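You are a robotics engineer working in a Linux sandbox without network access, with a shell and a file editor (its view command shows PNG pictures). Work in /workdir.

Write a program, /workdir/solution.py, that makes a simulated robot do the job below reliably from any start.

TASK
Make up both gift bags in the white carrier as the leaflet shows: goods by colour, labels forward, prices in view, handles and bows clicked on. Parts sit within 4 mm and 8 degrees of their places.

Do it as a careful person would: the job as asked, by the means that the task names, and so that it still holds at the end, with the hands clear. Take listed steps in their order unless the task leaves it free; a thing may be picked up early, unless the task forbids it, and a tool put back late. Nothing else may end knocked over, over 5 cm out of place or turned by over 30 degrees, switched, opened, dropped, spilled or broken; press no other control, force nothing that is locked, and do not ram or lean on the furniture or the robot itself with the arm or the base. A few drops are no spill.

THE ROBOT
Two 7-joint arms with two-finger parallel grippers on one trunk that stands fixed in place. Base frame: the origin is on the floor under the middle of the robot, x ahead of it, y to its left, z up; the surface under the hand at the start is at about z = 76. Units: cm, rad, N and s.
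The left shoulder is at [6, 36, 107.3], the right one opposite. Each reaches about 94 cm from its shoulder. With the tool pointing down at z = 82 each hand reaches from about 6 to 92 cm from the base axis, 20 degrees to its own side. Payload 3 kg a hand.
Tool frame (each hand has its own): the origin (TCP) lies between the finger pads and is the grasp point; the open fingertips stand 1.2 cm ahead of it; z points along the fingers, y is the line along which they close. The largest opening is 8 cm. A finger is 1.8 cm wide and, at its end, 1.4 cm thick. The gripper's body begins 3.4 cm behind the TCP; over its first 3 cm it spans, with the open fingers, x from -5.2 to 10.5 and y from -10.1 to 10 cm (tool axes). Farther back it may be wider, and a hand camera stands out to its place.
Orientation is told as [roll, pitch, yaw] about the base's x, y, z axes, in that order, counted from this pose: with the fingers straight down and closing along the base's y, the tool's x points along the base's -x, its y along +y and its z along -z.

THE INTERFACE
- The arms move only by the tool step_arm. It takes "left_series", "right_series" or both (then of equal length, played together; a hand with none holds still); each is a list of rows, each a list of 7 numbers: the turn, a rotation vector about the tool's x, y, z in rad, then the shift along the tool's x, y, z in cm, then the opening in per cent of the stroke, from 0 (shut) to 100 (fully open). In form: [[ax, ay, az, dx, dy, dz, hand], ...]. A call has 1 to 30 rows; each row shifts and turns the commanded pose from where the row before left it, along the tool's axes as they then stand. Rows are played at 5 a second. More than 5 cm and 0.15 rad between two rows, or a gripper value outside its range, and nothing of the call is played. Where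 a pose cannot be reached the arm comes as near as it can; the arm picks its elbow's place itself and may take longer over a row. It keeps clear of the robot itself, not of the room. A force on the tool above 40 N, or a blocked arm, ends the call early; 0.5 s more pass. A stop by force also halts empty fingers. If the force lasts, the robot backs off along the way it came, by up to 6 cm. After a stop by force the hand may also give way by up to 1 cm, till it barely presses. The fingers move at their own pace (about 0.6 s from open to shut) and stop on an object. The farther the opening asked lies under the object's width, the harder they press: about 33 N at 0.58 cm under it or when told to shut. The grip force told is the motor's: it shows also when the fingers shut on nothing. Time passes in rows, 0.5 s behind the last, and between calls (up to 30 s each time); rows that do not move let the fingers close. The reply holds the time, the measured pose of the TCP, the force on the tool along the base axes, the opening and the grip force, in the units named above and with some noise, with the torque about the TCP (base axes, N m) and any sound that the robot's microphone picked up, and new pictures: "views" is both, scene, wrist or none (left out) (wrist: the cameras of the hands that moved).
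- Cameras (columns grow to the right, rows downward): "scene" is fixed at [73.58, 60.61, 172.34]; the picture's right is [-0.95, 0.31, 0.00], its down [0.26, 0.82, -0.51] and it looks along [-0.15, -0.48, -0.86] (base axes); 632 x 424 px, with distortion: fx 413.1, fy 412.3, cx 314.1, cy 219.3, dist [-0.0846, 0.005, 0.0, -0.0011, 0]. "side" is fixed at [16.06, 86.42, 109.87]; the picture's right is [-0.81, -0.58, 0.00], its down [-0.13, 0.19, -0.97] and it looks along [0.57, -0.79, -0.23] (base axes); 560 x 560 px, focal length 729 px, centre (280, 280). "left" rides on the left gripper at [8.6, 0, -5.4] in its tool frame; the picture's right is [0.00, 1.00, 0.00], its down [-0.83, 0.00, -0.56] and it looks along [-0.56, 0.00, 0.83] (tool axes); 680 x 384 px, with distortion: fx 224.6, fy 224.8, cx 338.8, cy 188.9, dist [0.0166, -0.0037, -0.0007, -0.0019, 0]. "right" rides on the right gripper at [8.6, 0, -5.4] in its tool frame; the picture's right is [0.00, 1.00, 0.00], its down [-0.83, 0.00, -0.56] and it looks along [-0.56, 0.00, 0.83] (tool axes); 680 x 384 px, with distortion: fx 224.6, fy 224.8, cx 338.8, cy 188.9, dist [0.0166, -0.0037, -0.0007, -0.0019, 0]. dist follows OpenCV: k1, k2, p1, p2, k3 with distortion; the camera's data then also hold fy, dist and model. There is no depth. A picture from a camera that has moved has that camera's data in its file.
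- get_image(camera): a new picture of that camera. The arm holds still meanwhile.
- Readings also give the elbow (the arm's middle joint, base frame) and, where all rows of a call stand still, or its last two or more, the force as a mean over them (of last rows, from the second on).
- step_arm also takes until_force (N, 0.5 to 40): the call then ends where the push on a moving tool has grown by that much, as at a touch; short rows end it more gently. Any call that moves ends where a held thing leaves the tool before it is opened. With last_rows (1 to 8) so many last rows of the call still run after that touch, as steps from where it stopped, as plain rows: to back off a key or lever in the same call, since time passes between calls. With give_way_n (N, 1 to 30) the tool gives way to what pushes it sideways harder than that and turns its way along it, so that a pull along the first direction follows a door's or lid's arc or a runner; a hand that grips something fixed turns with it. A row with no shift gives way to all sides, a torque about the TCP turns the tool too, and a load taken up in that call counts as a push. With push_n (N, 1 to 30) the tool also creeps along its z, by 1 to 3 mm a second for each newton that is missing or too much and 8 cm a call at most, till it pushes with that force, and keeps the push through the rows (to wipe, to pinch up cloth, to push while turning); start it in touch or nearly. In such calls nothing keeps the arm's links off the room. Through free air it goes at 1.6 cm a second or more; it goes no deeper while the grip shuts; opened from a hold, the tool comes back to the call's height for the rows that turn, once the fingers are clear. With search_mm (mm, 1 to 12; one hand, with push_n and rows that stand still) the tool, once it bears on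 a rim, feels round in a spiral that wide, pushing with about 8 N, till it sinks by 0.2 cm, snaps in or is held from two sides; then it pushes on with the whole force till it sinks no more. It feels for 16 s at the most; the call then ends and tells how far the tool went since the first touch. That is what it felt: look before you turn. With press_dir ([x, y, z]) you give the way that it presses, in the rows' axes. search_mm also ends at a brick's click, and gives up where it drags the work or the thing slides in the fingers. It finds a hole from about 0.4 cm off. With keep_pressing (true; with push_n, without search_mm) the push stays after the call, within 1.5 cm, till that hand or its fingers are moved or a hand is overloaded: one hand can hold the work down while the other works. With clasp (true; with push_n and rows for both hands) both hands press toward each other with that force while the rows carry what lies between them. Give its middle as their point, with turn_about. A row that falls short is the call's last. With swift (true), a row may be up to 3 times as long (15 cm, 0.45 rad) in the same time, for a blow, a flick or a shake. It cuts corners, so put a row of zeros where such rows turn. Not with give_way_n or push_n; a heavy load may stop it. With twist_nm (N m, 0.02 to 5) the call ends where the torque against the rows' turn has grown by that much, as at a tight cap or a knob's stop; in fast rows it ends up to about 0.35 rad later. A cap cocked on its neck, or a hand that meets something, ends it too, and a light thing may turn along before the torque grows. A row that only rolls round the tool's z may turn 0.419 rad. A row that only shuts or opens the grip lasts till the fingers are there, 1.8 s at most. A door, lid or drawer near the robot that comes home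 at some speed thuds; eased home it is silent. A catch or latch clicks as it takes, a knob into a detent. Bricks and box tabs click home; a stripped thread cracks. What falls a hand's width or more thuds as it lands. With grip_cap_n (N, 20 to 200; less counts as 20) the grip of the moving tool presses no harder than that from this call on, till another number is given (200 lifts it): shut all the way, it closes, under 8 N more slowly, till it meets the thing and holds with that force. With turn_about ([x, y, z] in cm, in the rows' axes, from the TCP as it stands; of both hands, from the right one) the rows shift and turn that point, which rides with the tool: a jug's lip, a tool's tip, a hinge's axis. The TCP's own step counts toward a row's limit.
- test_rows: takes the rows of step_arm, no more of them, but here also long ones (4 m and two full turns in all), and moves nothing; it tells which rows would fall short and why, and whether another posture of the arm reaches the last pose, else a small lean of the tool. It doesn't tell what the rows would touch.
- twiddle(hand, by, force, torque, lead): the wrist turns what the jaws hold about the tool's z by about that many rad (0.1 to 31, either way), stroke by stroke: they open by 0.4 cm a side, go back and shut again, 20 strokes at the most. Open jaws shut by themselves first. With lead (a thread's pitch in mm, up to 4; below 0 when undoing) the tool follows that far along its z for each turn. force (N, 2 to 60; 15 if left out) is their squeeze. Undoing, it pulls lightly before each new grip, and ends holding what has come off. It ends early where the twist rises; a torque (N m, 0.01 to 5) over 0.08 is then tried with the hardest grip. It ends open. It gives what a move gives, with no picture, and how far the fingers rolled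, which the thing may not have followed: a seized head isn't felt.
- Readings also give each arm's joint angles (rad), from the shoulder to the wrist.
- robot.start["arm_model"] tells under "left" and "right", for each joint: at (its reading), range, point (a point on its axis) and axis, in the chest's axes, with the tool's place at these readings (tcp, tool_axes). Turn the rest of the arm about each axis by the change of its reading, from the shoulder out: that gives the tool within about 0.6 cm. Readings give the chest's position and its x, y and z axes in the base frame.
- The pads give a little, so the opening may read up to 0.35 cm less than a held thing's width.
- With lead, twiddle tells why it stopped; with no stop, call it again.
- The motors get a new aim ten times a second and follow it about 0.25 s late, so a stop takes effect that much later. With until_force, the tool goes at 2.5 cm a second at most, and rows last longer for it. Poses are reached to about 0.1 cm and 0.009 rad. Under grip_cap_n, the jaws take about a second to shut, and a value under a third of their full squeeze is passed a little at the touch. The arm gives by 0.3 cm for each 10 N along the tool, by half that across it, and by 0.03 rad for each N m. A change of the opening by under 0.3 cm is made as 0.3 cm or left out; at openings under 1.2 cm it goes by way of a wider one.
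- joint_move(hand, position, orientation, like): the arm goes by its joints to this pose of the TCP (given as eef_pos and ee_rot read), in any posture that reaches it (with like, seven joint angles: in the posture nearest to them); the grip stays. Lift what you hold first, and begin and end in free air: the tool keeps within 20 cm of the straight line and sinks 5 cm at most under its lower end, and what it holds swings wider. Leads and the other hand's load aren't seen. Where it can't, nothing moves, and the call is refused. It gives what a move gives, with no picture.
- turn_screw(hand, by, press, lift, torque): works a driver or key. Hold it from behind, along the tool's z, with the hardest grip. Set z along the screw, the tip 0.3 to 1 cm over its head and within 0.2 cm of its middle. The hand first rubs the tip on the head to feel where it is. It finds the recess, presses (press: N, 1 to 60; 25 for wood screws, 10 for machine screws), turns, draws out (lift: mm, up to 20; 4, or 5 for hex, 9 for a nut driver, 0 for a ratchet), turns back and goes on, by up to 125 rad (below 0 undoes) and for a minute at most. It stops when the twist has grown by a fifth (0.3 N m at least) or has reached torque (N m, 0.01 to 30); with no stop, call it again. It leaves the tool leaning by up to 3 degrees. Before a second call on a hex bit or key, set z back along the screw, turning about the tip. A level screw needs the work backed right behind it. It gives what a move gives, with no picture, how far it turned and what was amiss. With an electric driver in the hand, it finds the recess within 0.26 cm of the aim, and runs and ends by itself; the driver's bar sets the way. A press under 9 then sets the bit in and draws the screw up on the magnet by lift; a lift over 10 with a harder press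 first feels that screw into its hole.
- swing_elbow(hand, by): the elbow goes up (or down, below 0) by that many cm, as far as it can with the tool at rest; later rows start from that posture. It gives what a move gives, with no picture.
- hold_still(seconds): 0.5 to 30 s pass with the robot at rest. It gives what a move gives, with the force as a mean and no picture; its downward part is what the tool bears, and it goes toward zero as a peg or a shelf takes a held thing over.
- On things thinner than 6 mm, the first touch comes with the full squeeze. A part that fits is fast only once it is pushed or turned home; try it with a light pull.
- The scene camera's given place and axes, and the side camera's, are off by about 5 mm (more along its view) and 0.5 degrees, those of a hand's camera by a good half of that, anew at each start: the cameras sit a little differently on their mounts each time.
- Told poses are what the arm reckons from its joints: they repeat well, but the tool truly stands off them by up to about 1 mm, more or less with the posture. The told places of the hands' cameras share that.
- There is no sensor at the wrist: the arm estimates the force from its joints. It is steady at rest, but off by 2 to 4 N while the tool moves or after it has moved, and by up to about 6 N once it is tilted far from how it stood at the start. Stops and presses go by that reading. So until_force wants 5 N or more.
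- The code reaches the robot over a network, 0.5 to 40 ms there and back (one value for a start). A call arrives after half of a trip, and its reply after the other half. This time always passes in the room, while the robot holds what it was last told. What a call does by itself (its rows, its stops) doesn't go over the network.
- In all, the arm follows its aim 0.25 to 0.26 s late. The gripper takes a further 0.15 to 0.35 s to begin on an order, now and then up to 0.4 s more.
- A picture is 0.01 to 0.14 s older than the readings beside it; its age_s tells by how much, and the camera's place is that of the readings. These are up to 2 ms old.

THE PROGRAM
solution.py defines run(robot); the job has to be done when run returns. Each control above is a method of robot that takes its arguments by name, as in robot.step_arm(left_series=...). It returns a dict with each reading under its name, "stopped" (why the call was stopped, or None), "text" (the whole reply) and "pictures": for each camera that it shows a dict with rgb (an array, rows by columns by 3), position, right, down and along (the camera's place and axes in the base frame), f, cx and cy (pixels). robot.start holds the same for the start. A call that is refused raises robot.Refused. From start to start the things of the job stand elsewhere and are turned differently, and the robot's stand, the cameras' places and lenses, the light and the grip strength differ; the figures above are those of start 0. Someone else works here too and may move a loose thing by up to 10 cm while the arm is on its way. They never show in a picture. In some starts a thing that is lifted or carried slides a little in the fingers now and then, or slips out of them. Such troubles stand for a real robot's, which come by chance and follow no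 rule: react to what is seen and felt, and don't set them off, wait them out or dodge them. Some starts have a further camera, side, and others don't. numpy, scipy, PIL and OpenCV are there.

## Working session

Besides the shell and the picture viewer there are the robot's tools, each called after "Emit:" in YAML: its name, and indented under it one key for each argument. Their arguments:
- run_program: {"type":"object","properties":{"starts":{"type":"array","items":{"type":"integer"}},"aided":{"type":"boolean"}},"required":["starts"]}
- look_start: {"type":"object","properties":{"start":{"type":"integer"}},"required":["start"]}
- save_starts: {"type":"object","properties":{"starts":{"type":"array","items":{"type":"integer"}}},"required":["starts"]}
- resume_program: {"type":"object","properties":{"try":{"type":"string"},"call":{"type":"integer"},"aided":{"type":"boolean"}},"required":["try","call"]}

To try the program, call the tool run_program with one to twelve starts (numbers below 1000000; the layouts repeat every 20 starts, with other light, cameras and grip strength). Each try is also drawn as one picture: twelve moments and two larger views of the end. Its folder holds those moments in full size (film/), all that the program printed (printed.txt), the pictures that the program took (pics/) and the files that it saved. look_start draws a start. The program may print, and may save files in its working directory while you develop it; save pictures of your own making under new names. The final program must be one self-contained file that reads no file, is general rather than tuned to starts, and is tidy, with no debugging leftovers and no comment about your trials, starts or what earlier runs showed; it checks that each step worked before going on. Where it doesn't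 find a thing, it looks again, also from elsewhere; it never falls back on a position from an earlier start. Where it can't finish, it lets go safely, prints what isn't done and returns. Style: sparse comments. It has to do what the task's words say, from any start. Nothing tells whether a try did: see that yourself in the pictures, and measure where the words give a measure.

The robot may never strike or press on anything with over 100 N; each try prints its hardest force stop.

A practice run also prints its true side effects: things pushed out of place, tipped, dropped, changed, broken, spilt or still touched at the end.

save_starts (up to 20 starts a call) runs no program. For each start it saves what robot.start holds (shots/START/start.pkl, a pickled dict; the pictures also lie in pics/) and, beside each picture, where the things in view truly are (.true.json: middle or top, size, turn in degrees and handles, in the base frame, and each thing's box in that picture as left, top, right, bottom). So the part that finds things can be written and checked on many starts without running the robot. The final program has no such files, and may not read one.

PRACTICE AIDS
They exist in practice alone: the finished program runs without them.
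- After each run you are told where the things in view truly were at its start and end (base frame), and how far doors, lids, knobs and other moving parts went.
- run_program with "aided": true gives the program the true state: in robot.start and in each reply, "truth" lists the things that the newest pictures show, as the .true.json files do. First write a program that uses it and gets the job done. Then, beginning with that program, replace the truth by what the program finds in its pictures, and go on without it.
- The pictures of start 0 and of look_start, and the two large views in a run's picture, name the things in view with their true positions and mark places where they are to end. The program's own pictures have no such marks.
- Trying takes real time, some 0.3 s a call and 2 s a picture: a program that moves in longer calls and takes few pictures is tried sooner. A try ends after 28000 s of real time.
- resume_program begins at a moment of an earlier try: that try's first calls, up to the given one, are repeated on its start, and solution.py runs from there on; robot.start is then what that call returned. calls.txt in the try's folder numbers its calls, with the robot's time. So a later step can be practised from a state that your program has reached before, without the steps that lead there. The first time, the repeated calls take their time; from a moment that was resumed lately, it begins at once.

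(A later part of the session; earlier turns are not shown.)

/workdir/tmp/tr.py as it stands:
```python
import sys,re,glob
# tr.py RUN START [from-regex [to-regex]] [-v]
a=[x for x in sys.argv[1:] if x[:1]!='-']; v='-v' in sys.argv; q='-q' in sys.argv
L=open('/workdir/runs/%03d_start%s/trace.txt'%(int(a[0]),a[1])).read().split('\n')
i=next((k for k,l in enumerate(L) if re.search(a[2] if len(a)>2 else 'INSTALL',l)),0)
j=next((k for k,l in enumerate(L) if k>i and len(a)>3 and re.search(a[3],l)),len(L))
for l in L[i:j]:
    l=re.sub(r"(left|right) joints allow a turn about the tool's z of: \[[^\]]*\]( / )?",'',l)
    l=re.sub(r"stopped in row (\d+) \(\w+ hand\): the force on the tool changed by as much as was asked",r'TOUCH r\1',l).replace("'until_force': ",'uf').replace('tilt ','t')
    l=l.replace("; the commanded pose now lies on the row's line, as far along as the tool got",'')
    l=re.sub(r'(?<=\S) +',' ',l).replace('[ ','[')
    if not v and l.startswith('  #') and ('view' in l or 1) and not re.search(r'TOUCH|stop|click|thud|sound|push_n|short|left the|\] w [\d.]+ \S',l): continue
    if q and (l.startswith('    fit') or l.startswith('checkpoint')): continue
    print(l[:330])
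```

Emit:
run_program:
  starts: [201,204,205,207,209,210,215,218,219,200]
  aided: true

```text
start 201: the program ran to its end; ended at 1746 s after 842 calls; force stops 0; side effects: none; picture: runs/040_start201/film.png
truly, at the start (base frame, cm): white bag carrier middle [74.0, -1.0, 77.2], turned -90.0 degrees; purple gift tote middle [77.4, 37.7, 81.5], turned -90.0 degrees; violet shower gel middle [61.8, -42.9, 85.3], turned -90.0 degrees; violet body mist middle [83.8, -21.6, 86.5], turned -97.0 degrees; purple rose pouf middle [61.1, 22.7, 81.4], turned -90.0 degrees; price flag middle [75.7, 22.0, 81.5], turned -90.0 degrees; orange gift tote middle [63.6, 37.7, 81.5], turned -90.0 degrees; citrus shower gel middle [70.0, -42.9, 85.3], turned -90.0 degrees; citrus body mist middle [59.3, -33.7, 86.5], turned 50.0 degrees; orange rose pouf middle [68.7, 22.7, 81.4], turned -90.0 degrees; price flag middle [81.2, 22.0, 81.5], turned -90.0 degrees; purple tote handle middle [79.8, -33.5, 85.0], turned -90.0 degrees; purple clip bow middle [57.3, -21.5, 77.9], turned 78.0 degrees; orange tote handle middle [85.3, -33.5, 85.0], turned -90.0 degrees; orange clip bow middle [67.3, -24.2, 78.8], turned -97.0 degrees; bag board middle [70.5, 31.5, 77.5], turned -90.0 degrees
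truly, at the end (base frame, cm): white bag carrier middle [74.0, -1.0, 77.2], turned -90.0 degrees; purple gift tote middle [74.0, 7.7, 81.7], turned -89.0 degrees; violet shower gel middle [61.8, -42.9, 85.3], turned -90.0 degrees; violet body mist middle [83.8, -21.6, 86.5], turned -97.0 degrees; purple rose pouf middle [61.1, 22.7, 81.4], turned -90.0 degrees; price flag middle [75.7, 22.0, 81.5], turned -90.0 degrees; orange gift tote middle [74.0, -9.8, 81.7], turned -90.0 degrees; citrus shower gel middle [70.0, -42.9, 85.3], turned -90.0 degrees; citrus body mist middle [59.3, -33.7, 86.5], turned 50.0 degrees; orange rose pouf middle [68.7, 22.7, 81.4], turned -90.0 degrees; price flag middle [81.2, 22.0, 81.5], turned -90.0 degrees; purple tote handle middle [74.0, 7.7, 91.8], turned -89.0 degrees; purple clip bow middle [71.1, 7.9, 85.0], turned -11.0 degrees; orange tote handle middle [89.1, -34.9, 77.0], turned -80.0 degrees; orange clip bow middle [67.3, -24.2, 78.8], turned -97.0 degrees; empty gift bag back handle middle [71.5, -69.8, 100.7], turned -88.0 degrees
forced drop
the purple handle slipped out of the hand
forced drop
the orange handle slipped out of the hand
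the orange handle was not found
the orange handle is not where it was
the orange handle was not found
the orange handle is not where it was
the orange handle was not found
the purple bow did not go in
the purple bow did not go in
the purple bow did not go in
the purple bow did not go in
the purple bow did not go in
the purple bow was not found
the purple bow cannot be handled as it is
the purple bow cannot be handled as it is
the purple bow cannot be handled as it is
the purple bow cannot be handled as it is
the purple bow cannot be handled as it is
Not done: flag onto orange tote, orange pouf onto orange tote, flag onto purple tote, purple pouf onto purple tote, purple gel onto purple tote, orange gel onto orange tote, purple mist onto purple tote, orange mist onto orange tote, orange handle onto orange tote, purple bow onto purple handle, orange bow onto orange handle
real 2368s calls 842

start 204: the program ran to its end; ended at 1658 s after 610 calls; force stops 0; side effects: none; picture: runs/040_start204/film.png
truly, at the start (base frame, cm): white bag carrier middle [71.5, -1.1, 77.2], turned -88.0 degrees; purple gift tote middle [77.4, 37.7, 81.5], turned -90.0 degrees; violet shower gel middle [63.8, -42.2, 85.3], turned -90.0 degrees; violet body mist middle [69.4, -32.6, 86.5], turned -162.0 degrees; purple rose pouf middle [61.1, 22.7, 81.4], turned -90.0 degrees; price flag middle [75.7, 22.0, 81.5], turned -90.0 degrees; orange gift tote middle [63.6, 37.7, 81.5], turned -90.0 degrees; citrus shower gel middle [72.0, -42.2, 85.3], turned -90.0 degrees; citrus body mist middle [60.8, -33.3, 86.5], turned -52.0 degrees; orange rose pouf middle [68.7, 22.7, 81.4], turned -90.0 degrees; price flag middle [81.2, 22.0, 81.5], turned -90.0 degrees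; purple tote handle middle [81.7, -32.7, 85.0], turned -90.0 degrees; purple clip bow middle [60.7, -25.4, 78.6], turned -74.0 degrees; orange tote handle middle [87.2, -32.7, 85.0], turned -90.0 degrees; orange clip bow middle [74.4, -24.9, 78.8], turned 99.0 degrees; bottle board middle [74.7, -32.8, 78.4], turned -90.0 degrees
truly, at the end (base frame, cm): white bag carrier middle [71.5, -1.1, 77.2], turned -88.0 degrees; purple gift tote middle [71.2, 7.6, 81.7], turned -88.0 degrees; violet shower gel middle [63.8, -42.2, 85.3], turned -90.0 degrees; violet body mist middle [69.4, -32.6, 86.5], turned -162.0 degrees; purple rose pouf middle [61.1, 22.7, 81.4], turned -90.0 degrees; price flag middle [75.7, 22.0, 81.5], turned -90.0 degrees; orange gift tote middle [71.7, -9.9, 81.7], turned -88.0 degrees; citrus shower gel middle [72.0, -42.2, 85.3], turned -90.0 degrees; citrus body mist middle [60.8, -33.3, 86.5], turned -52.0 degrees; orange rose pouf middle [68.7, 22.7, 81.4], turned -90.0 degrees; price flag middle [81.2, 22.0, 81.5], turned -90.0 degrees; purple tote handle middle [71.2, 7.6, 91.8], turned -88.0 degrees; purple clip bow middle [71.1, 7.6, 102.2], turned -86.0 degrees; orange tote handle middle [71.7, -9.9, 91.8], turned -88.0 degrees; orange clip bow middle [74.5, -24.9, 78.8], turned 99.0 degrees; empty gift bag back handle middle [71.5, -69.8, 100.7], turned -88.0 degrees
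forced drop
the orange bow cannot be handled as it is
the orange bow cannot be handled as it is
the orange bow cannot be handled as it is
the orange bow cannot be handled as it is
the orange bow cannot be handled as it is
the orange bow cannot be handled as it is
the orange bow cannot be handled as it is
the orange bow cannot be handled as it is
the orange bow cannot be handled as it is
the orange bow cannot be handled as it is
the orange bow cannot be handled as it is
the orange bow cannot be handled as it is
the orange bow cannot be handled as it is
the orange bow cannot be handled as it is
the orange bow cannot be handled as it is
Not done: flag onto orange tote, orange pouf onto orange tote, flag onto purple tote, purple pouf onto purple tote, purple gel onto purple tote, orange gel onto orange tote, purple mist onto purple tote, orange mist onto orange tote, orange bow onto orange handle
real 2038s calls 610

start 205: the program ran to its end; ended at 1816 s after 766 calls; force stops 0; side effects: none; picture: runs/040_start205/film.png
truly, at the start (base frame, cm): white bag carrier middle [69.0, -6.0, 77.2], turned -90.0 degrees; purple gift tote middle [71.3, 36.2, 81.5], turned -89.0 degrees; violet shower gel middle [57.8, -47.6, 85.3], turned -91.0 degrees; violet body mist middle [67.6, -36.7, 86.5], turned 89.0 degrees; purple rose pouf middle [55.3, 20.9, 81.4], turned -89.0 degrees; price flag middle [69.9, 20.5, 81.5], turned -89.0 degrees; orange gift tote middle [57.5, 35.9, 81.5], turned -89.0 degrees; citrus shower gel middle [66.0, -47.8, 85.3], turned -91.0 degrees; citrus body mist middle [55.7, -38.6, 86.5], turned -87.0 degrees; orange rose pouf middle [62.9, 21.1, 81.4], turned -89.0 degrees; price flag middle [75.4, 20.6, 81.5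], turned -89.0 degrees; purple tote handle middle [76.0, -38.5, 85.0], turned -91.0 degrees; purple clip bow middle [53.8, -26.6, 78.0], turned -117.0 degrees; orange tote handle middle [81.5, -38.6, 85.0], turned -91.0 degrees; orange clip bow middle [67.5, -24.1, 79.2], turned 173.0 degrees; gift bag leaflet middle [84.2, 15.0, 90.8], turned -90.0 degrees
truly, at the end (base frame, cm): white bag carrier middle [69.0, -6.0, 77.2], turned -90.0 degrees; purple gift tote middle [69.1, 2.7, 81.7], turned -90.0 degrees; violet shower gel middle [57.8, -47.6, 85.3], turned -91.0 degrees; violet body mist middle [67.6, -36.7, 86.5], turned 89.0 degrees; purple rose pouf middle [55.3, 20.9, 81.4], turned -89.0 degrees; price flag middle [70.0, 20.5, 81.5], turned -89.0 degrees; orange gift tote middle [69.0, -14.9, 81.7], turned -90.0 degrees; citrus shower gel middle [66.0, -47.8, 85.3], turned -91.0 degrees; citrus body mist middle [55.7, -38.6, 86.5], turned -87.0 degrees; orange rose pouf middle [62.9, 21.1, 81.4], turned -89.0 degrees; price flag middle [75.4, 20.6, 81.5], turned -89.0 degrees; purple tote handle middle [69.1, 2.7, 91.8], turned -90.0 degrees; purple clip bow middle [69.1, 2.7, 102.2], turned -91.0 degrees; orange tote handle middle [69.0, -14.9, 91.8], turned -90.0 degrees; orange clip bow middle [67.5, -24.4, 79.1], turned 175.0 degrees; 25 dollar hang tag middle [53.8, 53.7, 76.0], turned 177.0 degrees
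forced drop
the purple handle slipped out of the hand
forced drop
the orange handle slipped out of the hand
stopped in row 6 (right hand): the held thing left the tool; the commanded pose is now the measured one
the orange handle slipped out of the hand
the orange bow cannot be handled as it is
the orange bow cannot be handled as it is
the orange bow cannot be handled as it is
the orange bow cannot be handled as it is
the orange bow cannot be handled as it is
the orange bow cannot be handled as it is
the orange bow cannot be handled as it is
the orange bow cannot be handled as it is
the orange bow cannot be handled as it is
the orange bow cannot be handled as it is
the orange bow cannot be handled as it is
the orange bow cannot be handled as it is
the orange bow cannot be handled as it is
the orange bow cannot be handled as it is
the orange bow cannot be handled as it is
Not done: flag onto orange tote, orange pouf onto orange tote, flag onto purple tote, purple pouf onto purple tote, purple gel onto purple tote, orange gel onto orange tote, purple mist onto purple tote, orange mist onto orange tote, orange bow onto orange handle
real 2289s calls 766

start 207: the program ran to its end; ended at 1122 s after 504 calls; force stops 0; side effects: none; picture: runs/040_start207/film.png
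truly, at the start (base frame, cm): white bag carrier middle [78.7, -1.1, 77.2], turned -87.0 degrees; purple gift tote middle [82.4, 37.7, 81.5], turned -90.0 degrees; violet shower gel middle [64.1, -41.2, 85.3], turned -169.0 degrees; violet body mist middle [75.0, -34.4, 86.5], turned -90.0 degrees; purple rose pouf middle [66.1, 22.7, 81.4], turned -90.0 degrees; price flag middle [80.7, 22.0, 81.5], turned -90.0 degrees; orange gift tote middle [68.0, 41.1, 81.5], turned 71.0 degrees; citrus shower gel middle [78.0, -43.3, 85.3], turned -22.0 degrees; citrus body mist middle [66.8, -34.4, 86.5], turned -90.0 degrees; orange rose pouf middle [64.7, 14.6, 80.6], turned -87.0 degrees; price flag middle [86.2, 22.0, 81.5], turned -90.0 degrees; purple tote handle middle [84.8, -33.5, 85.0], turned -90.0 degrees; purple clip bow middle [63.7, -17.8, 77.7], turned -123.0 degrees; orange tote handle middle [90.3, -33.5, 85.0], turned -90.0 degrees; orange clip bow middle [69.5, -29.2, 79.0], turned -67.0 degrees; bag board middle [75.5, 31.5, 77.5], turned -90.0 degrees
truly, at the end (base frame, cm): white bag carrier middle [78.7, -1.0, 77.2], turned -87.0 degrees; purple gift tote middle [78.2, 7.6, 81.7], turned -87.0 degrees; violet shower gel middle [64.1, -41.2, 85.3], turned -169.0 degrees; violet body mist middle [75.2, -34.8, 86.5], turned -90.0 degrees; purple rose pouf middle [66.1, 22.7, 81.4], turned -90.0 degrees; price flag middle [80.7, 22.0, 81.5], turned -90.0 degrees; orange gift tote middle [79.2, -9.7, 81.7], turned -87.0 degrees; citrus shower gel middle [78.0, -43.4, 85.3], turned -22.0 degrees; citrus body mist middle [66.9, -34.7, 86.5], turned -91.0 degrees; orange rose pouf middle [64.7, 14.6, 80.6], turned -87.0 degrees; price flag middle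 [86.2, 22.0, 81.5], turned -90.0 degrees; purple tote handle middle [78.2, 7.6, 91.8], turned -87.0 degrees; purple clip bow middle [78.2, 7.6, 102.2], turned -88.0 degrees; orange tote handle middle [79.2, -9.7, 91.8], turned -87.0 degrees; orange clip bow middle [79.2, -9.7, 102.2], turned -86.0 degrees; water glass middle [65.0, -63.3, 81.3], turned -90.0 degrees
forced drop
the purple handle slipped out of the hand
the orange bow could not be taken
Not done: flag onto orange tote, orange pouf onto orange tote, flag onto purple tote, purple pouf onto purple tote, purple gel onto purple tote, orange gel onto orange tote, purple mist onto purple tote, orange mist onto orange tote
real 1627s calls 504

start 209: the program ran to its end; ended at 1094 s after 491 calls; force stops 0; side effects: none; picture: runs/040_start209/film.png
truly, at the start (base frame, cm): white bag carrier middle [74.0, -1.0, 77.2], turned -90.0 degrees; purple gift tote middle [76.9, 38.7, 81.5], turned -90.0 degrees; violet shower gel middle [62.0, -41.1, 85.3], turned -123.0 degrees; violet body mist middle [70.0, -34.4, 86.5], turned -90.0 degrees; purple rose pouf middle [60.6, 23.7, 81.4], turned -90.0 degrees; price flag middle [75.2, 23.0, 81.5], turned -90.0 degrees; orange gift tote middle [63.4, 37.6, 81.5], turned -99.0 degrees; citrus shower gel middle [70.0, -42.9, 85.3], turned -90.0 degrees; citrus body mist middle [62.5, -17.1, 85.7], turned 13.0 degrees; orange rose pouf middle [68.2, 23.7, 81.4], turned -90.0 degrees; price flag middle [80.7, 23.0, 81.5], turned -90.0 degrees; purple tote handle middle [79.8, -33.5, 85.0], turned -90.0 degrees; purple clip bow middle [56.6, -25.7, 77.8], turned 123.0 degrees; orange tote handle middle [85.3, -33.5, 85.0], turned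 -90.0 degrees; orange clip bow middle [70.0, -25.3, 80.9], turned -90.0 degrees; gift bag leaflet middle [89.2, 20.0, 90.8], turned -90.0 degrees
truly, at the end (base frame, cm): white bag carrier middle [74.0, -1.0, 77.2], turned -90.0 degrees; purple gift tote middle [74.0, 7.8, 81.7], turned -89.0 degrees; violet shower gel middle [62.0, -41.1, 85.3], turned -123.0 degrees; violet body mist middle [69.9, -34.6, 86.5], turned -90.0 degrees; purple rose pouf middle [60.6, 23.7, 81.4], turned -90.0 degrees; price flag middle [75.2, 23.0, 81.5], turned -90.0 degrees; orange gift tote middle [74.0, -9.7, 81.7], turned -90.0 degrees; citrus shower gel middle [70.0, -42.9, 85.3], turned -90.0 degrees; citrus body mist middle [62.5, -17.1, 85.7], turned 13.0 degrees; orange rose pouf middle [68.2, 23.7, 81.4], turned -90.0 degrees; price flag middle [80.7, 23.0, 81.5], turned -90.0 degrees; purple tote handle middle [74.0, 7.8, 91.8], turned -89.0 degrees; purple clip bow middle [73.9, 7.8, 102.2], turned -87.0 degrees; orange tote handle middle [74.1, -25.1, 77.1], turned -93.0 degrees; orange clip bow middle [70.0, -25.3, 80.9], turned -90.0 degrees; water glass middle [60.0, -63.3, 81.3], turned -90.0 degrees
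forced drop
the orange handle slipped out of the hand
solution.py:2487: UserWarning: Gimbal lock detected. Setting third angle to zero since it is not possible to uniquely determine all angles.
  if name != 'lower': note(TAG[0].upper() if name == 'install' else ' ' + TAG[0], *(['%s %s c%.1f w%.1f' % (st[0].arm.name, st[0].action, st[0].cost, st[0].grasp.width), s6(st[0].grasp.frame)] if st else []))
no free way for the orange handle
no free way for the orange handle
no free way for the orange handle
no free way for the orange handle
no free way for the orange handle
no free way for the orange handle
no free way for the orange handle
no free way for the orange handle
no free way for the orange handle
no free way for the orange handle
no free way for the orange handle
no free way for the orange handle
no free way for the orange handle
Not done: flag onto orange tote, orange pouf onto orange tote, flag onto purple tote, purple pouf onto purple tote, purple gel onto purple tote, orange gel onto orange tote, purple mist onto purple tote, orange mist onto orange tote, orange handle onto orange tote, orange bow onto orange handle
real 1604s calls 491

start 210: the program ran to its end; ended at 946 s after 371 calls; force stops 0; side effects: none; picture: runs/040_start210/film.png
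truly, at the start (base frame, cm): white bag carrier middle [77.9, -0.5, 77.2], turned -86.0 degrees; purple gift tote middle [80.6, 39.5, 81.5], turned -86.0 degrees; violet shower gel middle [68.2, -42.5, 85.3], turned -88.0 degrees; violet body mist middle [81.3, -25.9, 86.5], turned -96.0 degrees; purple rose pouf middle [65.4, 23.5, 81.4], turned -86.0 degrees; price flag middle [80.0, 23.7, 81.5], turned -86.0 degrees; orange gift tote middle [66.9, 38.6, 81.5], turned -86.0 degrees; citrus shower gel middle [81.0, -41.0, 85.3], turned 8.0 degrees; citrus body mist middle [67.9, -34.0, 86.5], turned -88.0 degrees; orange rose pouf middle [73.0, 24.0, 81.4], turned -86.0 degrees; price flag middle [85.5, 24.1, 81.5], turned -86.0 degrees; purple tote handle middle [85.9, -32.5, 85.0], turned -88.0 degrees; purple clip bow middle [67.5, -24.9, 80.9], turned -88.0 degrees; orange tote handle middle [91.3, -32.3, 85.0], turned -88.0 degrees; orange clip bow middle [72.6, -24.0, 78.8], turned -91.0 degrees; empty gift bag back handle middle [76.5, -69.8, 100.7], turned -88.0 degrees
truly, at the end (base frame, cm): white bag carrier middle [77.9, -0.5, 77.2], turned -86.0 degrees; purple gift tote middle [77.4, 8.2, 81.7], turned -86.0 degrees; violet shower gel middle [68.2, -42.5, 85.3], turned -88.0 degrees; violet body mist middle [81.3, -25.9, 86.5], turned -96.0 degrees; purple rose pouf middle [65.4, 23.5, 81.4], turned -86.0 degrees; price flag middle [80.0, 23.7, 81.5], turned -86.0 degrees; orange gift tote middle [78.5, -9.2, 81.7], turned -87.0 degrees; citrus shower gel middle [81.0, -41.0, 85.3], turned 8.0 degrees; citrus body mist middle [67.9, -34.0, 86.5], turned -88.0 degrees; orange rose pouf middle [73.0, 24.0, 81.4], turned -86.0 degrees; price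 flag middle [85.5, 24.1, 81.5], turned -86.0 degrees; purple tote handle middle [85.9, -32.5, 85.0], turned -88.0 degrees; purple clip bow middle [67.5, -24.9, 80.9], turned -88.0 degrees; orange tote handle middle [91.3, -32.3, 85.0], turned -88.0 degrees; orange clip bow middle [72.6, -24.0, 78.8], turned -91.0 degrees; water glass middle [65.0, -63.3, 81.3], turned -90.0 degrees
the purple handle cannot be handled as it is
the purple handle cannot be handled as it is
the purple handle cannot be handled as it is
the purple handle cannot be handled as it is
the purple handle cannot be handled as it is
the orange handle cannot be handled as it is
the orange handle cannot be handled as it is
the orange handle cannot be handled as it is
the orange handle cannot be handled as it is
the orange handle cannot be handled as it is
the purple handle cannot be handled as it is
the purple handle cannot be handled as it is
the purple handle cannot be handled as it is
the purple handle cannot be handled as it is
the purple handle cannot be handled as it is
the orange handle cannot be handled as it is
the orange handle cannot be handled as it is
the orange handle cannot be handled as it is
the orange handle cannot be handled as it is
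the orange handle cannot be handled as it is
the purple handle cannot be handled as it is
the purple handle cannot be handled as it is
the purple handle cannot be handled as it is
the purple handle cannot be handled as it is
the purple handle cannot be handled as it is
the orange handle cannot be handled as it is
the orange handle cannot be handled as it is
the orange handle cannot be handled as it is
the orange handle cannot be handled as it is
the orange handle cannot be handled as it is
Not done: flag onto orange tote, orange pouf onto orange tote, flag onto purple tote, purple pouf onto purple tote, purple gel onto purple tote, orange gel onto orange tote, purple mist onto purple tote, orange mist onto orange tote, purple handle onto purple tote, orange handle onto orange tote, purple bow onto purple handle, orange bow onto orange handle
real 1208s calls 371

start 215: the program ran to its end; ended at 2709 s after 1054 calls; force stops 0; side effects: none; picture: runs/040_start215/film.png
truly, at the start (base frame, cm): white bag carrier middle [66.4, 5.7, 77.2], turned -83.0 degrees; purple gift tote middle [71.1, 45.1, 81.5], turned -89.0 degrees; violet shower gel middle [57.7, -36.6, 85.3], turned -92.0 degrees; violet body mist middle [66.2, -28.3, 86.5], turned -92.0 degrees; purple rose pouf middle [55.1, 29.8, 81.4], turned -89.0 degrees; price flag middle [69.8, 29.4, 81.5], turned -89.0 degrees; orange gift tote middle [57.3, 44.8, 81.5], turned -89.0 degrees; citrus shower gel middle [65.9, -36.8, 85.3], turned -92.0 degrees; citrus body mist middle [59.2, -29.4, 86.5], turned -87.0 degrees; orange rose pouf middle [62.7, 29.9, 81.4], turned -89.0 degrees; price flag middle [75.2, 29.5, 81.5], turned -89.0 degrees; purple tote handle middle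 [76.0, -27.7, 85.0], turned -92.0 degrees; purple clip bow middle [54.6, -18.9, 78.1], turned 77.0 degrees; orange tote handle middle [81.5, -27.9, 85.0], turned -92.0 degrees; orange clip bow middle [68.7, -22.9, 78.2], turned -163.0 degrees; bottle board middle [69.0, -27.5, 78.4], turned -92.0 degrees
truly, at the end (base frame, cm): white bag carrier middle [66.4, 5.7, 77.2], turned -83.0 degrees; purple gift tote middle [62.3, 14.2, 82.7], turned -84.0 degrees; violet shower gel middle [57.7, -36.6, 85.3], turned -92.0 degrees; violet body mist middle [66.2, -28.3, 86.5], turned -92.0 degrees; purple rose pouf middle [55.1, 29.8, 81.4], turned -89.0 degrees; price flag middle [69.8, 29.4, 81.5], turned -89.0 degrees; orange gift tote middle [67.6, -3.0, 81.7], turned -83.0 degrees; citrus shower gel middle [65.9, -36.8, 85.3], turned -92.0 degrees; citrus body mist middle [59.2, -29.4, 86.5], turned -87.0 degrees; orange rose pouf middle [62.7, 29.9, 81.4], turned -89.0 degrees; price flag middle [75.3, 29.5, 81.5], turned -89.0 degrees; purple tote handle middle [64.2, 14.4, 92.6], turned -84.0 degrees; purple clip bow middle [65.0, 16.7, 81.4], turned -80.0 degrees; orange tote handle middle [67.6, -3.0, 91.8], turned -83.0 degrees; orange clip bow middle [68.7, -22.9, 78.2], turned -163.0 degrees; empty gift bag back handle middle [66.5, -64.8, 100.7], turned -88.0 degrees
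the orange tote is not where it was
the purple bow did not go in
the purple handle has moved
the purple handle cannot be handled as it is
the purple handle cannot be handled as it is
the purple handle cannot be handled as it is
the purple handle cannot be handled as it is
the purple handle cannot be handled as it is
the purple handle cannot be handled as it is
the purple handle cannot be handled as it is
the purple handle cannot be handled as it is
the purple handle cannot be handled as it is
the purple handle cannot be handled as it is
the orange bow cannot be handled as it is
the orange bow cannot be handled as it is
the orange bow cannot be handled as it is
the orange bow cannot be handled as it is
the orange bow cannot be handled as it is
the orange bow cannot be handled as it is
the orange bow cannot be handled as it is
the orange bow cannot be handled as it is
the orange bow cannot be handled as it is
the orange bow cannot be handled as it is
the orange bow cannot be handled as it is
the orange bow cannot be handled as it is
the orange bow cannot be handled as it is
the orange bow cannot be handled as it is
the orange bow cannot be handled as it is
Not done: flag onto orange tote, orange pouf onto orange tote, flag onto purple tote, purple pouf onto purple tote, purple gel onto purple tote, orange gel onto orange tote, purple mist onto purple tote, orange mist onto orange tote, purple handle onto purple tote, purple bow onto purple handle, orange bow onto orange handle
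real 3129s calls 1054

start 218: the program ran to its end; ended at 1093 s after 460 calls; force stops 0; side effects: none; picture: runs/040_start218/film.png
truly, at the start (base frame, cm): white bag carrier middle [73.9, -11.0, 77.2], turned -90.0 degrees; purple gift tote middle [77.4, 27.7, 81.5], turned -90.0 degrees; violet shower gel middle [62.6, -53.0, 85.3], turned -93.0 degrees; violet body mist middle [75.9, -44.8, 86.5], turned 146.0 degrees; purple rose pouf middle [63.7, 22.7, 81.4], turned -175.0 degrees; price flag middle [75.7, 12.0, 81.5], turned -90.0 degrees; orange gift tote middle [63.5, 34.7, 81.5], turned -90.0 degrees; citrus shower gel middle [74.0, -53.2, 85.3], turned 131.0 degrees; citrus body mist middle [63.0, -44.5, 86.5], turned -93.0 degrees; orange rose pouf middle [61.5, 5.1, 80.6], turned 78.0 degrees; price flag middle [81.2, 12.0, 81.5], turned -90.0 degrees; purple tote handle middle [81.1, -44.4, 85.0], turned -93.0 degrees; purple clip bow middle [59.3, -34.4, 78.0], turned 71.0 degrees; orange tote handle middle [86.6, -44.7, 85.0], turned -93.0 degrees; orange clip bow middle [71.6, -35.8, 80.9], turned -93.0 degrees; bag board middle [70.5, 21.5, 77.5], turned -90.0 degrees
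truly, at the end (base frame, cm): white bag carrier middle [73.9, -11.0, 77.2], turned -90.0 degrees; purple gift tote middle [74.0, -2.3, 81.7], turned -90.0 degrees; violet shower gel middle [62.6, -53.0, 85.3], turned -93.0 degrees; violet body mist middle [75.9, -44.8, 86.5], turned 146.0 degrees; purple rose pouf middle [63.7, 22.7, 81.4], turned -175.0 degrees; price flag middle [75.7, 12.0, 81.5], turned -90.0 degrees; orange gift tote middle [73.9, -19.7, 81.7], turned -90.0 degrees; citrus shower gel middle [74.0, -53.2, 85.3], turned 131.0 degrees; citrus body mist middle [63.0, -44.5, 86.5], turned -93.0 degrees; orange rose pouf middle [61.5, 5.1, 80.6], turned 78.0 degrees; price flag middle [81.2, 12.0, 81.5], turned -90.0 degrees; purple tote handle middle [74.0, -2.3, 91.8], turned -90.0 degrees; purple clip bow middle [74.0, -2.3, 102.2], turned -89.0 degrees; orange tote handle middle [86.6, -44.7, 85.0], turned -93.0 degrees; orange clip bow middle [71.6, -35.8, 80.9], turned -93.0 degrees; 25 dollar hang tag middle [58.8, 48.7, 76.0], turned 177.0 degrees
forced drop
the purple handle slipped out of the hand
the orange handle cannot be handled as it is
the orange handle cannot be handled as it is
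the orange handle cannot be handled as it is
the orange handle cannot be handled as it is
the orange handle cannot be handled as it is
the orange handle cannot be handled as it is
the orange handle cannot be handled as it is
the orange handle cannot be handled as it is
the orange handle cannot be handled as it is
the orange handle cannot be handled as it is
the orange handle cannot be handled as it is
the orange handle cannot be handled as it is
the orange handle cannot be handled as it is
the orange handle cannot be handled as it is
the orange handle cannot be handled as it is
Not done: flag onto orange tote, orange pouf onto orange tote, flag onto purple tote, purple pouf onto purple tote, purple gel onto purple tote, orange gel onto orange tote, purple mist onto purple tote, orange mist onto orange tote, orange handle onto orange tote, orange bow onto orange handle
real 1470s calls 460

start 219: the program ran to its end; ended at 1626 s after 652 calls; force stops 0; side effects: none; picture: runs/040_start219/film.png
truly, at the start (base frame, cm): white bag carrier middle [69.0, 9.0, 77.2], turned -90.0 degrees; purple gift tote middle [72.4, 47.7, 81.5], turned -90.0 degrees; violet shower gel middle [56.8, -32.9, 85.3], turned -90.0 degrees; violet body mist middle [80.7, 0.7, 78.3], turned 3.0 degrees; purple rose pouf middle [56.1, 32.7, 81.4], turned -90.0 degrees; price flag middle [70.7, 32.0, 81.5], turned -90.0 degrees; orange gift tote middle [57.3, 49.1, 81.5], turned 70.0 degrees; citrus shower gel middle [67.1, -33.2, 85.3], turned -10.0 degrees; citrus body mist middle [66.8, -25.6, 86.5], turned -123.0 degrees; orange rose pouf middle [63.7, 32.7, 81.4], turned -90.0 degrees; price flag middle [76.2, 32.0, 81.5], turned -90.0 degrees; purple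 tote handle middle [74.8, -23.5, 85.0], turned -90.0 degrees; purple clip bow middle [57.7, -10.5, 78.2], turned 172.0 degrees; orange tote handle middle [80.3, -23.5, 85.0], turned -90.0 degrees; orange clip bow middle [65.0, -15.3, 80.9], turned -90.0 degrees; bottle board middle [67.8, -23.5, 78.4], turned -90.0 degrees
truly, at the end (base frame, cm): white bag carrier middle [69.0, 9.0, 77.2], turned -90.0 degrees; purple gift tote middle [69.0, 17.8, 81.7], turned -89.0 degrees; violet shower gel middle [56.8, -32.9, 85.3], turned -90.0 degrees; violet body mist middle [53.8, -0.5, 85.7], turned -100.0 degrees; purple rose pouf middle [56.1, 32.7, 81.4], turned -90.0 degrees; price flag middle [70.7, 32.0, 81.5], turned -90.0 degrees; orange gift tote middle [69.1, 0.2, 81.7], turned -89.0 degrees; citrus shower gel middle [67.1, -33.2, 85.3], turned -10.0 degrees; citrus body mist middle [66.8, -25.6, 86.5], turned -123.0 degrees; orange rose pouf middle [63.7, 32.7, 81.4], turned -90.0 degrees; price flag middle [76.2, 32.0, 81.5], turned -90.0 degrees; purple tote handle middle [69.0, 17.8, 91.8], turned -89.0 degrees; purple clip bow middle [69.0, 17.8, 102.2], turned -87.0 degrees; orange tote handle middle [76.6, -21.1, 77.1], turned -74.0 degrees; orange clip bow middle [65.0, -15.3, 80.9], turned -90.0 degrees; empty gift bag back handle middle [66.5, -59.8, 100.7], turned -88.0 degrees
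forced drop
the purple handle slipped out of the hand
solution.py:2487: UserWarning: Gimbal lock detected. Setting third angle to zero since it is not possible to uniquely determine all angles.
  if name != 'lower': note(TAG[0].upper() if name == 'install' else ' ' + TAG[0], *(['%s %s c%.1f w%.1f' % (st[0].arm.name, st[0].action, st[0].cost, st[0].grasp.width), s6(st[0].grasp.frame)] if st else []))
forced drop
the orange handle slipped out of the hand
the orange handle cannot be handled as it is
the orange handle cannot be handled as it is
the orange handle cannot be handled as it is
the orange handle cannot be handled as it is
the orange handle cannot be handled as it is
the orange handle cannot be handled as it is
the orange handle cannot be handled as it is
the orange handle cannot be handled as it is
the orange handle cannot be handled as it is
the orange handle cannot be handled as it is
the orange handle cannot be handled as it is
the orange handle cannot be handled as it is
the orange handle cannot be handled as it is
Not done: flag onto orange tote, orange pouf onto orange tote, flag onto purple tote, purple pouf onto purple tote, purple gel onto purple tote, orange gel onto orange tote, purple mist onto purple tote, orange mist onto orange tote, orange handle onto orange tote, orange bow onto orange handle
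real 2070s calls 652

start 200: the program ran to its end; ended at 1085 s after 460 calls; force stops 0; side effects: none; picture: runs/040_start200/film.png
truly, at the start (base frame, cm): white bag carrier middle [72.5, -0.7, 77.2], turned -87.0 degrees; purple gift tote middle [77.4, 37.7, 81.5], turned -90.0 degrees; violet shower gel middle [61.8, -42.9, 85.3], turned -90.0 degrees; violet body mist middle [86.1, -17.2, 85.7], turned 94.0 degrees; purple rose pouf middle [61.1, 22.7, 81.4], turned -90.0 degrees; price flag middle [75.7, 22.0, 81.5], turned -90.0 degrees; orange gift tote middle [62.9, 43.7, 81.5], turned -76.0 degrees; citrus shower gel middle [74.1, -43.1, 85.3], turned -137.0 degrees; citrus body mist middle [59.8, -33.9, 86.5], turned -38.0 degrees; orange rose pouf middle [68.7, 22.7, 81.4], turned -90.0 degrees; price flag middle [81.2, 22.0, 81.5], turned -90.0 degrees; purple tote handle middle [79.8, -33.5, 85.0], turned -90.0 degrees; purple clip bow middle [56.9, -16.1, 77.3], turned -105.0 degrees; orange tote handle middle [85.3, -33.5, 85.0], turned -90.0 degrees; orange clip bow middle [70.0, -25.3, 80.9], turned -90.0 degrees; bottle board middle [72.8, -33.5, 78.4], turned -90.0 degrees
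truly, at the end (base frame, cm): white bag carrier middle [72.5, -0.7, 77.2], turned -87.0 degrees; purple gift tote middle [72.1, 8.2, 81.7], turned -87.0 degrees; violet shower gel middle [61.8, -42.9, 85.3], turned -90.0 degrees; violet body mist middle [86.1, -17.2, 85.7], turned 94.0 degrees; purple rose pouf middle [61.1, 22.7, 81.4], turned -90.0 degrees; price flag middle [75.7, 22.0, 81.5], turned -90.0 degrees; orange gift tote middle [72.9, -9.4, 81.7], turned -87.0 degrees; citrus shower gel middle [74.1, -43.1, 85.3], turned -137.0 degrees; citrus body mist middle [59.8, -33.9, 86.5], turned -38.0 degrees; orange rose pouf middle [68.7, 22.7, 81.4], turned -90.0 degrees; price flag middle [81.2, 22.0, 81.5], turned -90.0 degrees; purple tote handle middle [72.1, 8.2, 91.8], turned -87.0 degrees; purple clip bow middle [72.1, 8.2, 102.2], turned -86.0 degrees; orange tote handle middle [85.5, -33.5, 85.0], turned -90.0 degrees; orange clip bow middle [70.0, -25.3, 80.9], turned -90.0 degrees; empty gift bag back handle middle [71.5, -69.8, 100.7], turned -88.0 degrees
forced drop
the purple handle slipped out of the hand
the orange handle cannot be handled as it is
the orange handle cannot be handled as it is
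the orange handle cannot be handled as it is
the orange handle cannot be handled as it is
the orange handle cannot be handled as it is
the orange handle cannot be handled as it is
the orange handle cannot be handled as it is
the orange handle cannot be handled as it is
the orange handle cannot be handled as it is
the orange handle cannot be handled as it is
the orange handle cannot be handled as it is
the orange handle cannot be handled as it is
the orange handle cannot be handled as it is
the orange handle cannot be handled as it is
the orange handle cannot be handled as it is
Not done: flag onto orange tote, orange pouf onto orange tote, flag onto purple tote, purple pouf onto purple tote, purple gel onto purple tote, orange gel onto orange tote, purple mist onto purple tote, orange mist onto orange tote, orange handle onto orange tote, orange bow onto orange handle
real 1460s calls 460
```

```bash
cd /workdir; python tmp/tr.py 40 201 "PURPLE BOW INSTALL" "put_down" | cut -c1-220 | head -90
```

```text
PURPLE BOW INSTALL
checkpoint 416
 purple bow inspect
    find purple bow True s0.49 [54.11 -20.79 76.66|69.1 -0.9 78.2] err [0.01 0.02 0. ] yaw 0.2 t69.1/67
 purple bow fetch left pass c8.1 w1.8 [0.00 1.00 0.12|0.0 -88.2 90.0]
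    fit [169] purple bow s0.58 n82 d [-0.07 -0.01 -0.02|-0.0 0.2 0.1] err [-0.02 -0.05 -0.01] yaw 0.5 t69.1/67 
 purple bow hand_over left pass c5.2 w1.8 [-0.01 0.99 0.14|-5.6 -88.3 95.9]
    fit [170, 171, 172] purple bow s0.44/0.44/0.47/0.45 n180 d [0.01 -0.03 0.04|1.3 1.6 1.7] err [-0.01 0.03 0.08] yaw 3.1 t54.1/55 
    fit [173, 174] purple bow s0.41 n91 d [0.06 -0.07 0.00|0.3 0.3 -0.1] err [-0.02 -0.07 0.08] yaw 3.1 t54.1/55 
 purple bow seat
    fit [175, 176, 177, 178] purple bow s0.50/0.48/0.41/0.50 n255 d [-0.21 0.08 -0.14|-5.0 -2.2 -5.0] err [-0.14 -0.03 0.03] yaw -4.5 t5.0/6 
    fit [175, 176, 177, 178] purple handle s0.83/0.83/0.83 n478 d [-0.06 -0.01 -0.05|-0.3 0.0 0.2] err [-0. 0.01 -0.13] yaw 0.5 t0.7/0 
    fit clip ['0.42', '0.43', '0.34'] d [0.00 0.00 0.00|0.0 0.0 0.0] err [-0.14 -0.03 0.03] yaw -4.5 t5.0/6
  #469 935.4 r 7 {uf6} [74.03 6.93 105.18] F [1.8 3.2 -0.3] w 3.19 TOUCH r6
   height 1.34
  #476 944.8 r 10 {uf6} [74.29 6.95 103.77] F [0.8 2.6 0.2] w 3.19 TOUCH r8
   height -0.07
  #477 947.1 r 11 {uf13} [74.33 6.85 103.68] F [0.5 1.3 0.7] w 3.19 TOUCH r9
  #478 949.9 r 15 {uf21} [74.36 6.86 103.64] F [2.2 2.4 3. ] w 3.19 TOUCH r12
  #479 953.4 r 20 {uf31} [74.51 6.86 103.51] F [0.6 1.4 1.5] w 3.16 TOUCH r15
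   !! seat Trouble the purple bow did not go in
 purple bow seat
    fit [179, 180, 181, 182] purple bow s0.46/0.42/0.44/0.46 n230 d [-0.19 -0.05 -0.01|-0.4 0.7 -2.2] err [-0.2 -0.01 0. ] yaw -6.9 t0.8/12 
    fit [179, 180, 181, 182] purple handle s0.83/0.82/0.83 n474 d [0.08 -0.18 -0.03|-0.1 -0.1 -0.6] err [-0.01 0.03 -0.16] yaw -0.0 t0.2/0 
    fit clip ['0.35', '0.37', '0.30'] d [0.00 0.00 0.00|0.0 0.0 0.0] err [-0.2 -0.01 0. ] yaw -6.9 t0.8/12
  #500 999.4 r 7 {uf6} [73.89 6.68 105.14] F [1.6 1.8 0.7] w 3.16 TOUCH r5
   height 1.30
  #505 1006.3 r 8 {uf6} [74.12 6.71 103.67] F [1. 1. 0.1] w 3.16 TOUCH r7
   height -0.17
  #506 1008.4 r 11 {uf13} [74.17 6.62 103.67] F [1.3 2.5 1. ] w 3.16 TOUCH r8
  #507 1011.1 r 15 {uf21} [74.18 6.59 103.64] F [2.3 1.6 2.8] w 3.16 TOUCH r11
  #508 1014.5 r 20 {uf31} [74.22 6.58 103.61] F [1.1 2.7 2.5] w 3.16 TOUCH r15
   !! seat Trouble the purple bow did not go in
 purple bow seat
    fit [183, 184, 185, 186] purple bow s0.43/0.46/0.43/0.43 n219 d [0.11 -0.02 0.03|0.1 0.5 -0.0] err [-0.31 -0.05 0.01] yaw -6.6 t0.3/11 
    fit [183, 184, 185, 186] purple handle s0.83/0.84/0.83 n483 d [-0.12 -0.02 0.01|-0.2 0.3 0.1] err [-0.05 0.13 -0.15] yaw 0.0 t0.3/0 
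    fit clip ['0.43', '0.40', '0.43'] d [0.00 0.00 0.00|0.0 0.0 0.0] err [-0.31 -0.05 0.01] yaw -6.6 t0.3/11
  #529 1061.0 r 7 {uf6} [73.87 6.87 105.15] F [-0.2 2.1 0.5] w 3.16 TOUCH r5
   height 1.32
  #536 1070.6 r 10 {uf6} [74.1 6.93 103.66] F [1.5 4.7 1.2] w 3.16 TOUCH r9
   height -0.16
  #537 1072.8 r 11 {uf13} [74.09 6.9 103.66] F [1.8 3.4 0.9] w 3.16 TOUCH r8
  #538 1075.3 r 15 {uf21} [74.21 6.87 103.61] F [0.5 2.1 3. ] w 3.16 TOUCH r10
  #539 1078.7 r 20 {uf31} [74.18 6.79 103.61] F [1.2 3.4 3.6] w 3.16 TOUCH r14
   !! seat Trouble the purple bow did not go in
 purple bow seat
    fit [187, 188, 189, 190] purple bow s0.43/0.44/0.45/0.43 n220 d [0.03 0.02 0.02|0.3 0.5 0.0] err [-0.23 -0.17 -0.04] yaw -7.5 t0.1/11 
    fit [187, 188, 189, 190] purple handle s0.83/0.84/0.83 n505 d [0.06 0.04 -0.01|-0.1 0.0 0.0] err [-0.04 0.12 -0.16] yaw 0.1 t0.1/0 
    fit clip ['0.43', '0.38', '0.41'] d [0.00 0.00 0.00|0.0 0.0 0.0] err [-0.23 -0.17 -0.04] yaw -7.5 t0.1/11
  #560 1124.7 r 7 {uf6} [73.9 6.92 105.14] F [0.2 2.3 0.8] w 3.16 TOUCH r5
   height 1.34
  #567 1134.2 r 10 {uf6} [74.15 6.93 103.68] F [2.3 2.3 0.4] w 3.16 TOUCH r8
   height -0.12
  #568 1136.3 r 11 {uf13} [74.15 6.93 103.65] F [2.6 1.5 1.2] w 3.16 TOUCH r8
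  #569 1139.0 r 15 {uf21} [74.19 6.88 103.61] F [1.4 1.3 2.9] w 3.16 TOUCH r11
  #570 1142.5 r 20 {uf31} [74.24 6.89 103.59] F [2. 1.8 3.2] w 3.16 TOUCH r15
   !! seat Trouble the purple bow did not go in
 purple bow seat
    fit [191, 192, 193, 194] purple bow s0.38/0.46/0.45/0.38 n197 d [-0.08 -0.02 -0.00|0.5 0.7 1.0] err [-0.24 -0.09 0. ] yaw -5.8 t0.2/11 
    fit [191, 192, 193, 194] purple handle s0.84/0.84/0.84 n518 d [0.01 0.00 -0.00|-0.1 0.2 -0.0] err [-0.06 0.11 -0.16] yaw 0.0 t0.2/0 
    fit clip ['0.41', '0.39', '0.35'] d [0.00 0.00 0.00|0.0 0.0 0.0] err [-0.24 -0.09 0. ] yaw -5.8 t0.2/11
  #591 1186.7 r 6 {uf6} [73.87 6.83 105.12] F [2.1 3.1 -0.9] w 3.16 TOUCH r5
   height 1.31
  #597 1194.7 r 10 {uf6} [74.08 6.86 103.68] F [1.1 0.4 1.3] w 3.16 TOUCH r8
   height -0.13
  #598 1196.8 r 11 {uf13} [74.17 6.77 103.63] F [2.2 2. 1.7] w 3.16 TOUCH r8
  #599 1199.6 r 15 {uf21} [74.18 6.75 103.58] F [2.9 2. 0.9] w 3.16 TOUCH r11
  #600 1203.1 r 20 {uf31} [74.16 6.81 103.58] F [1.5 3.1 3.8] w 3.16 TOUCH r15
   !! seat Trouble the purple bow did not go in
```

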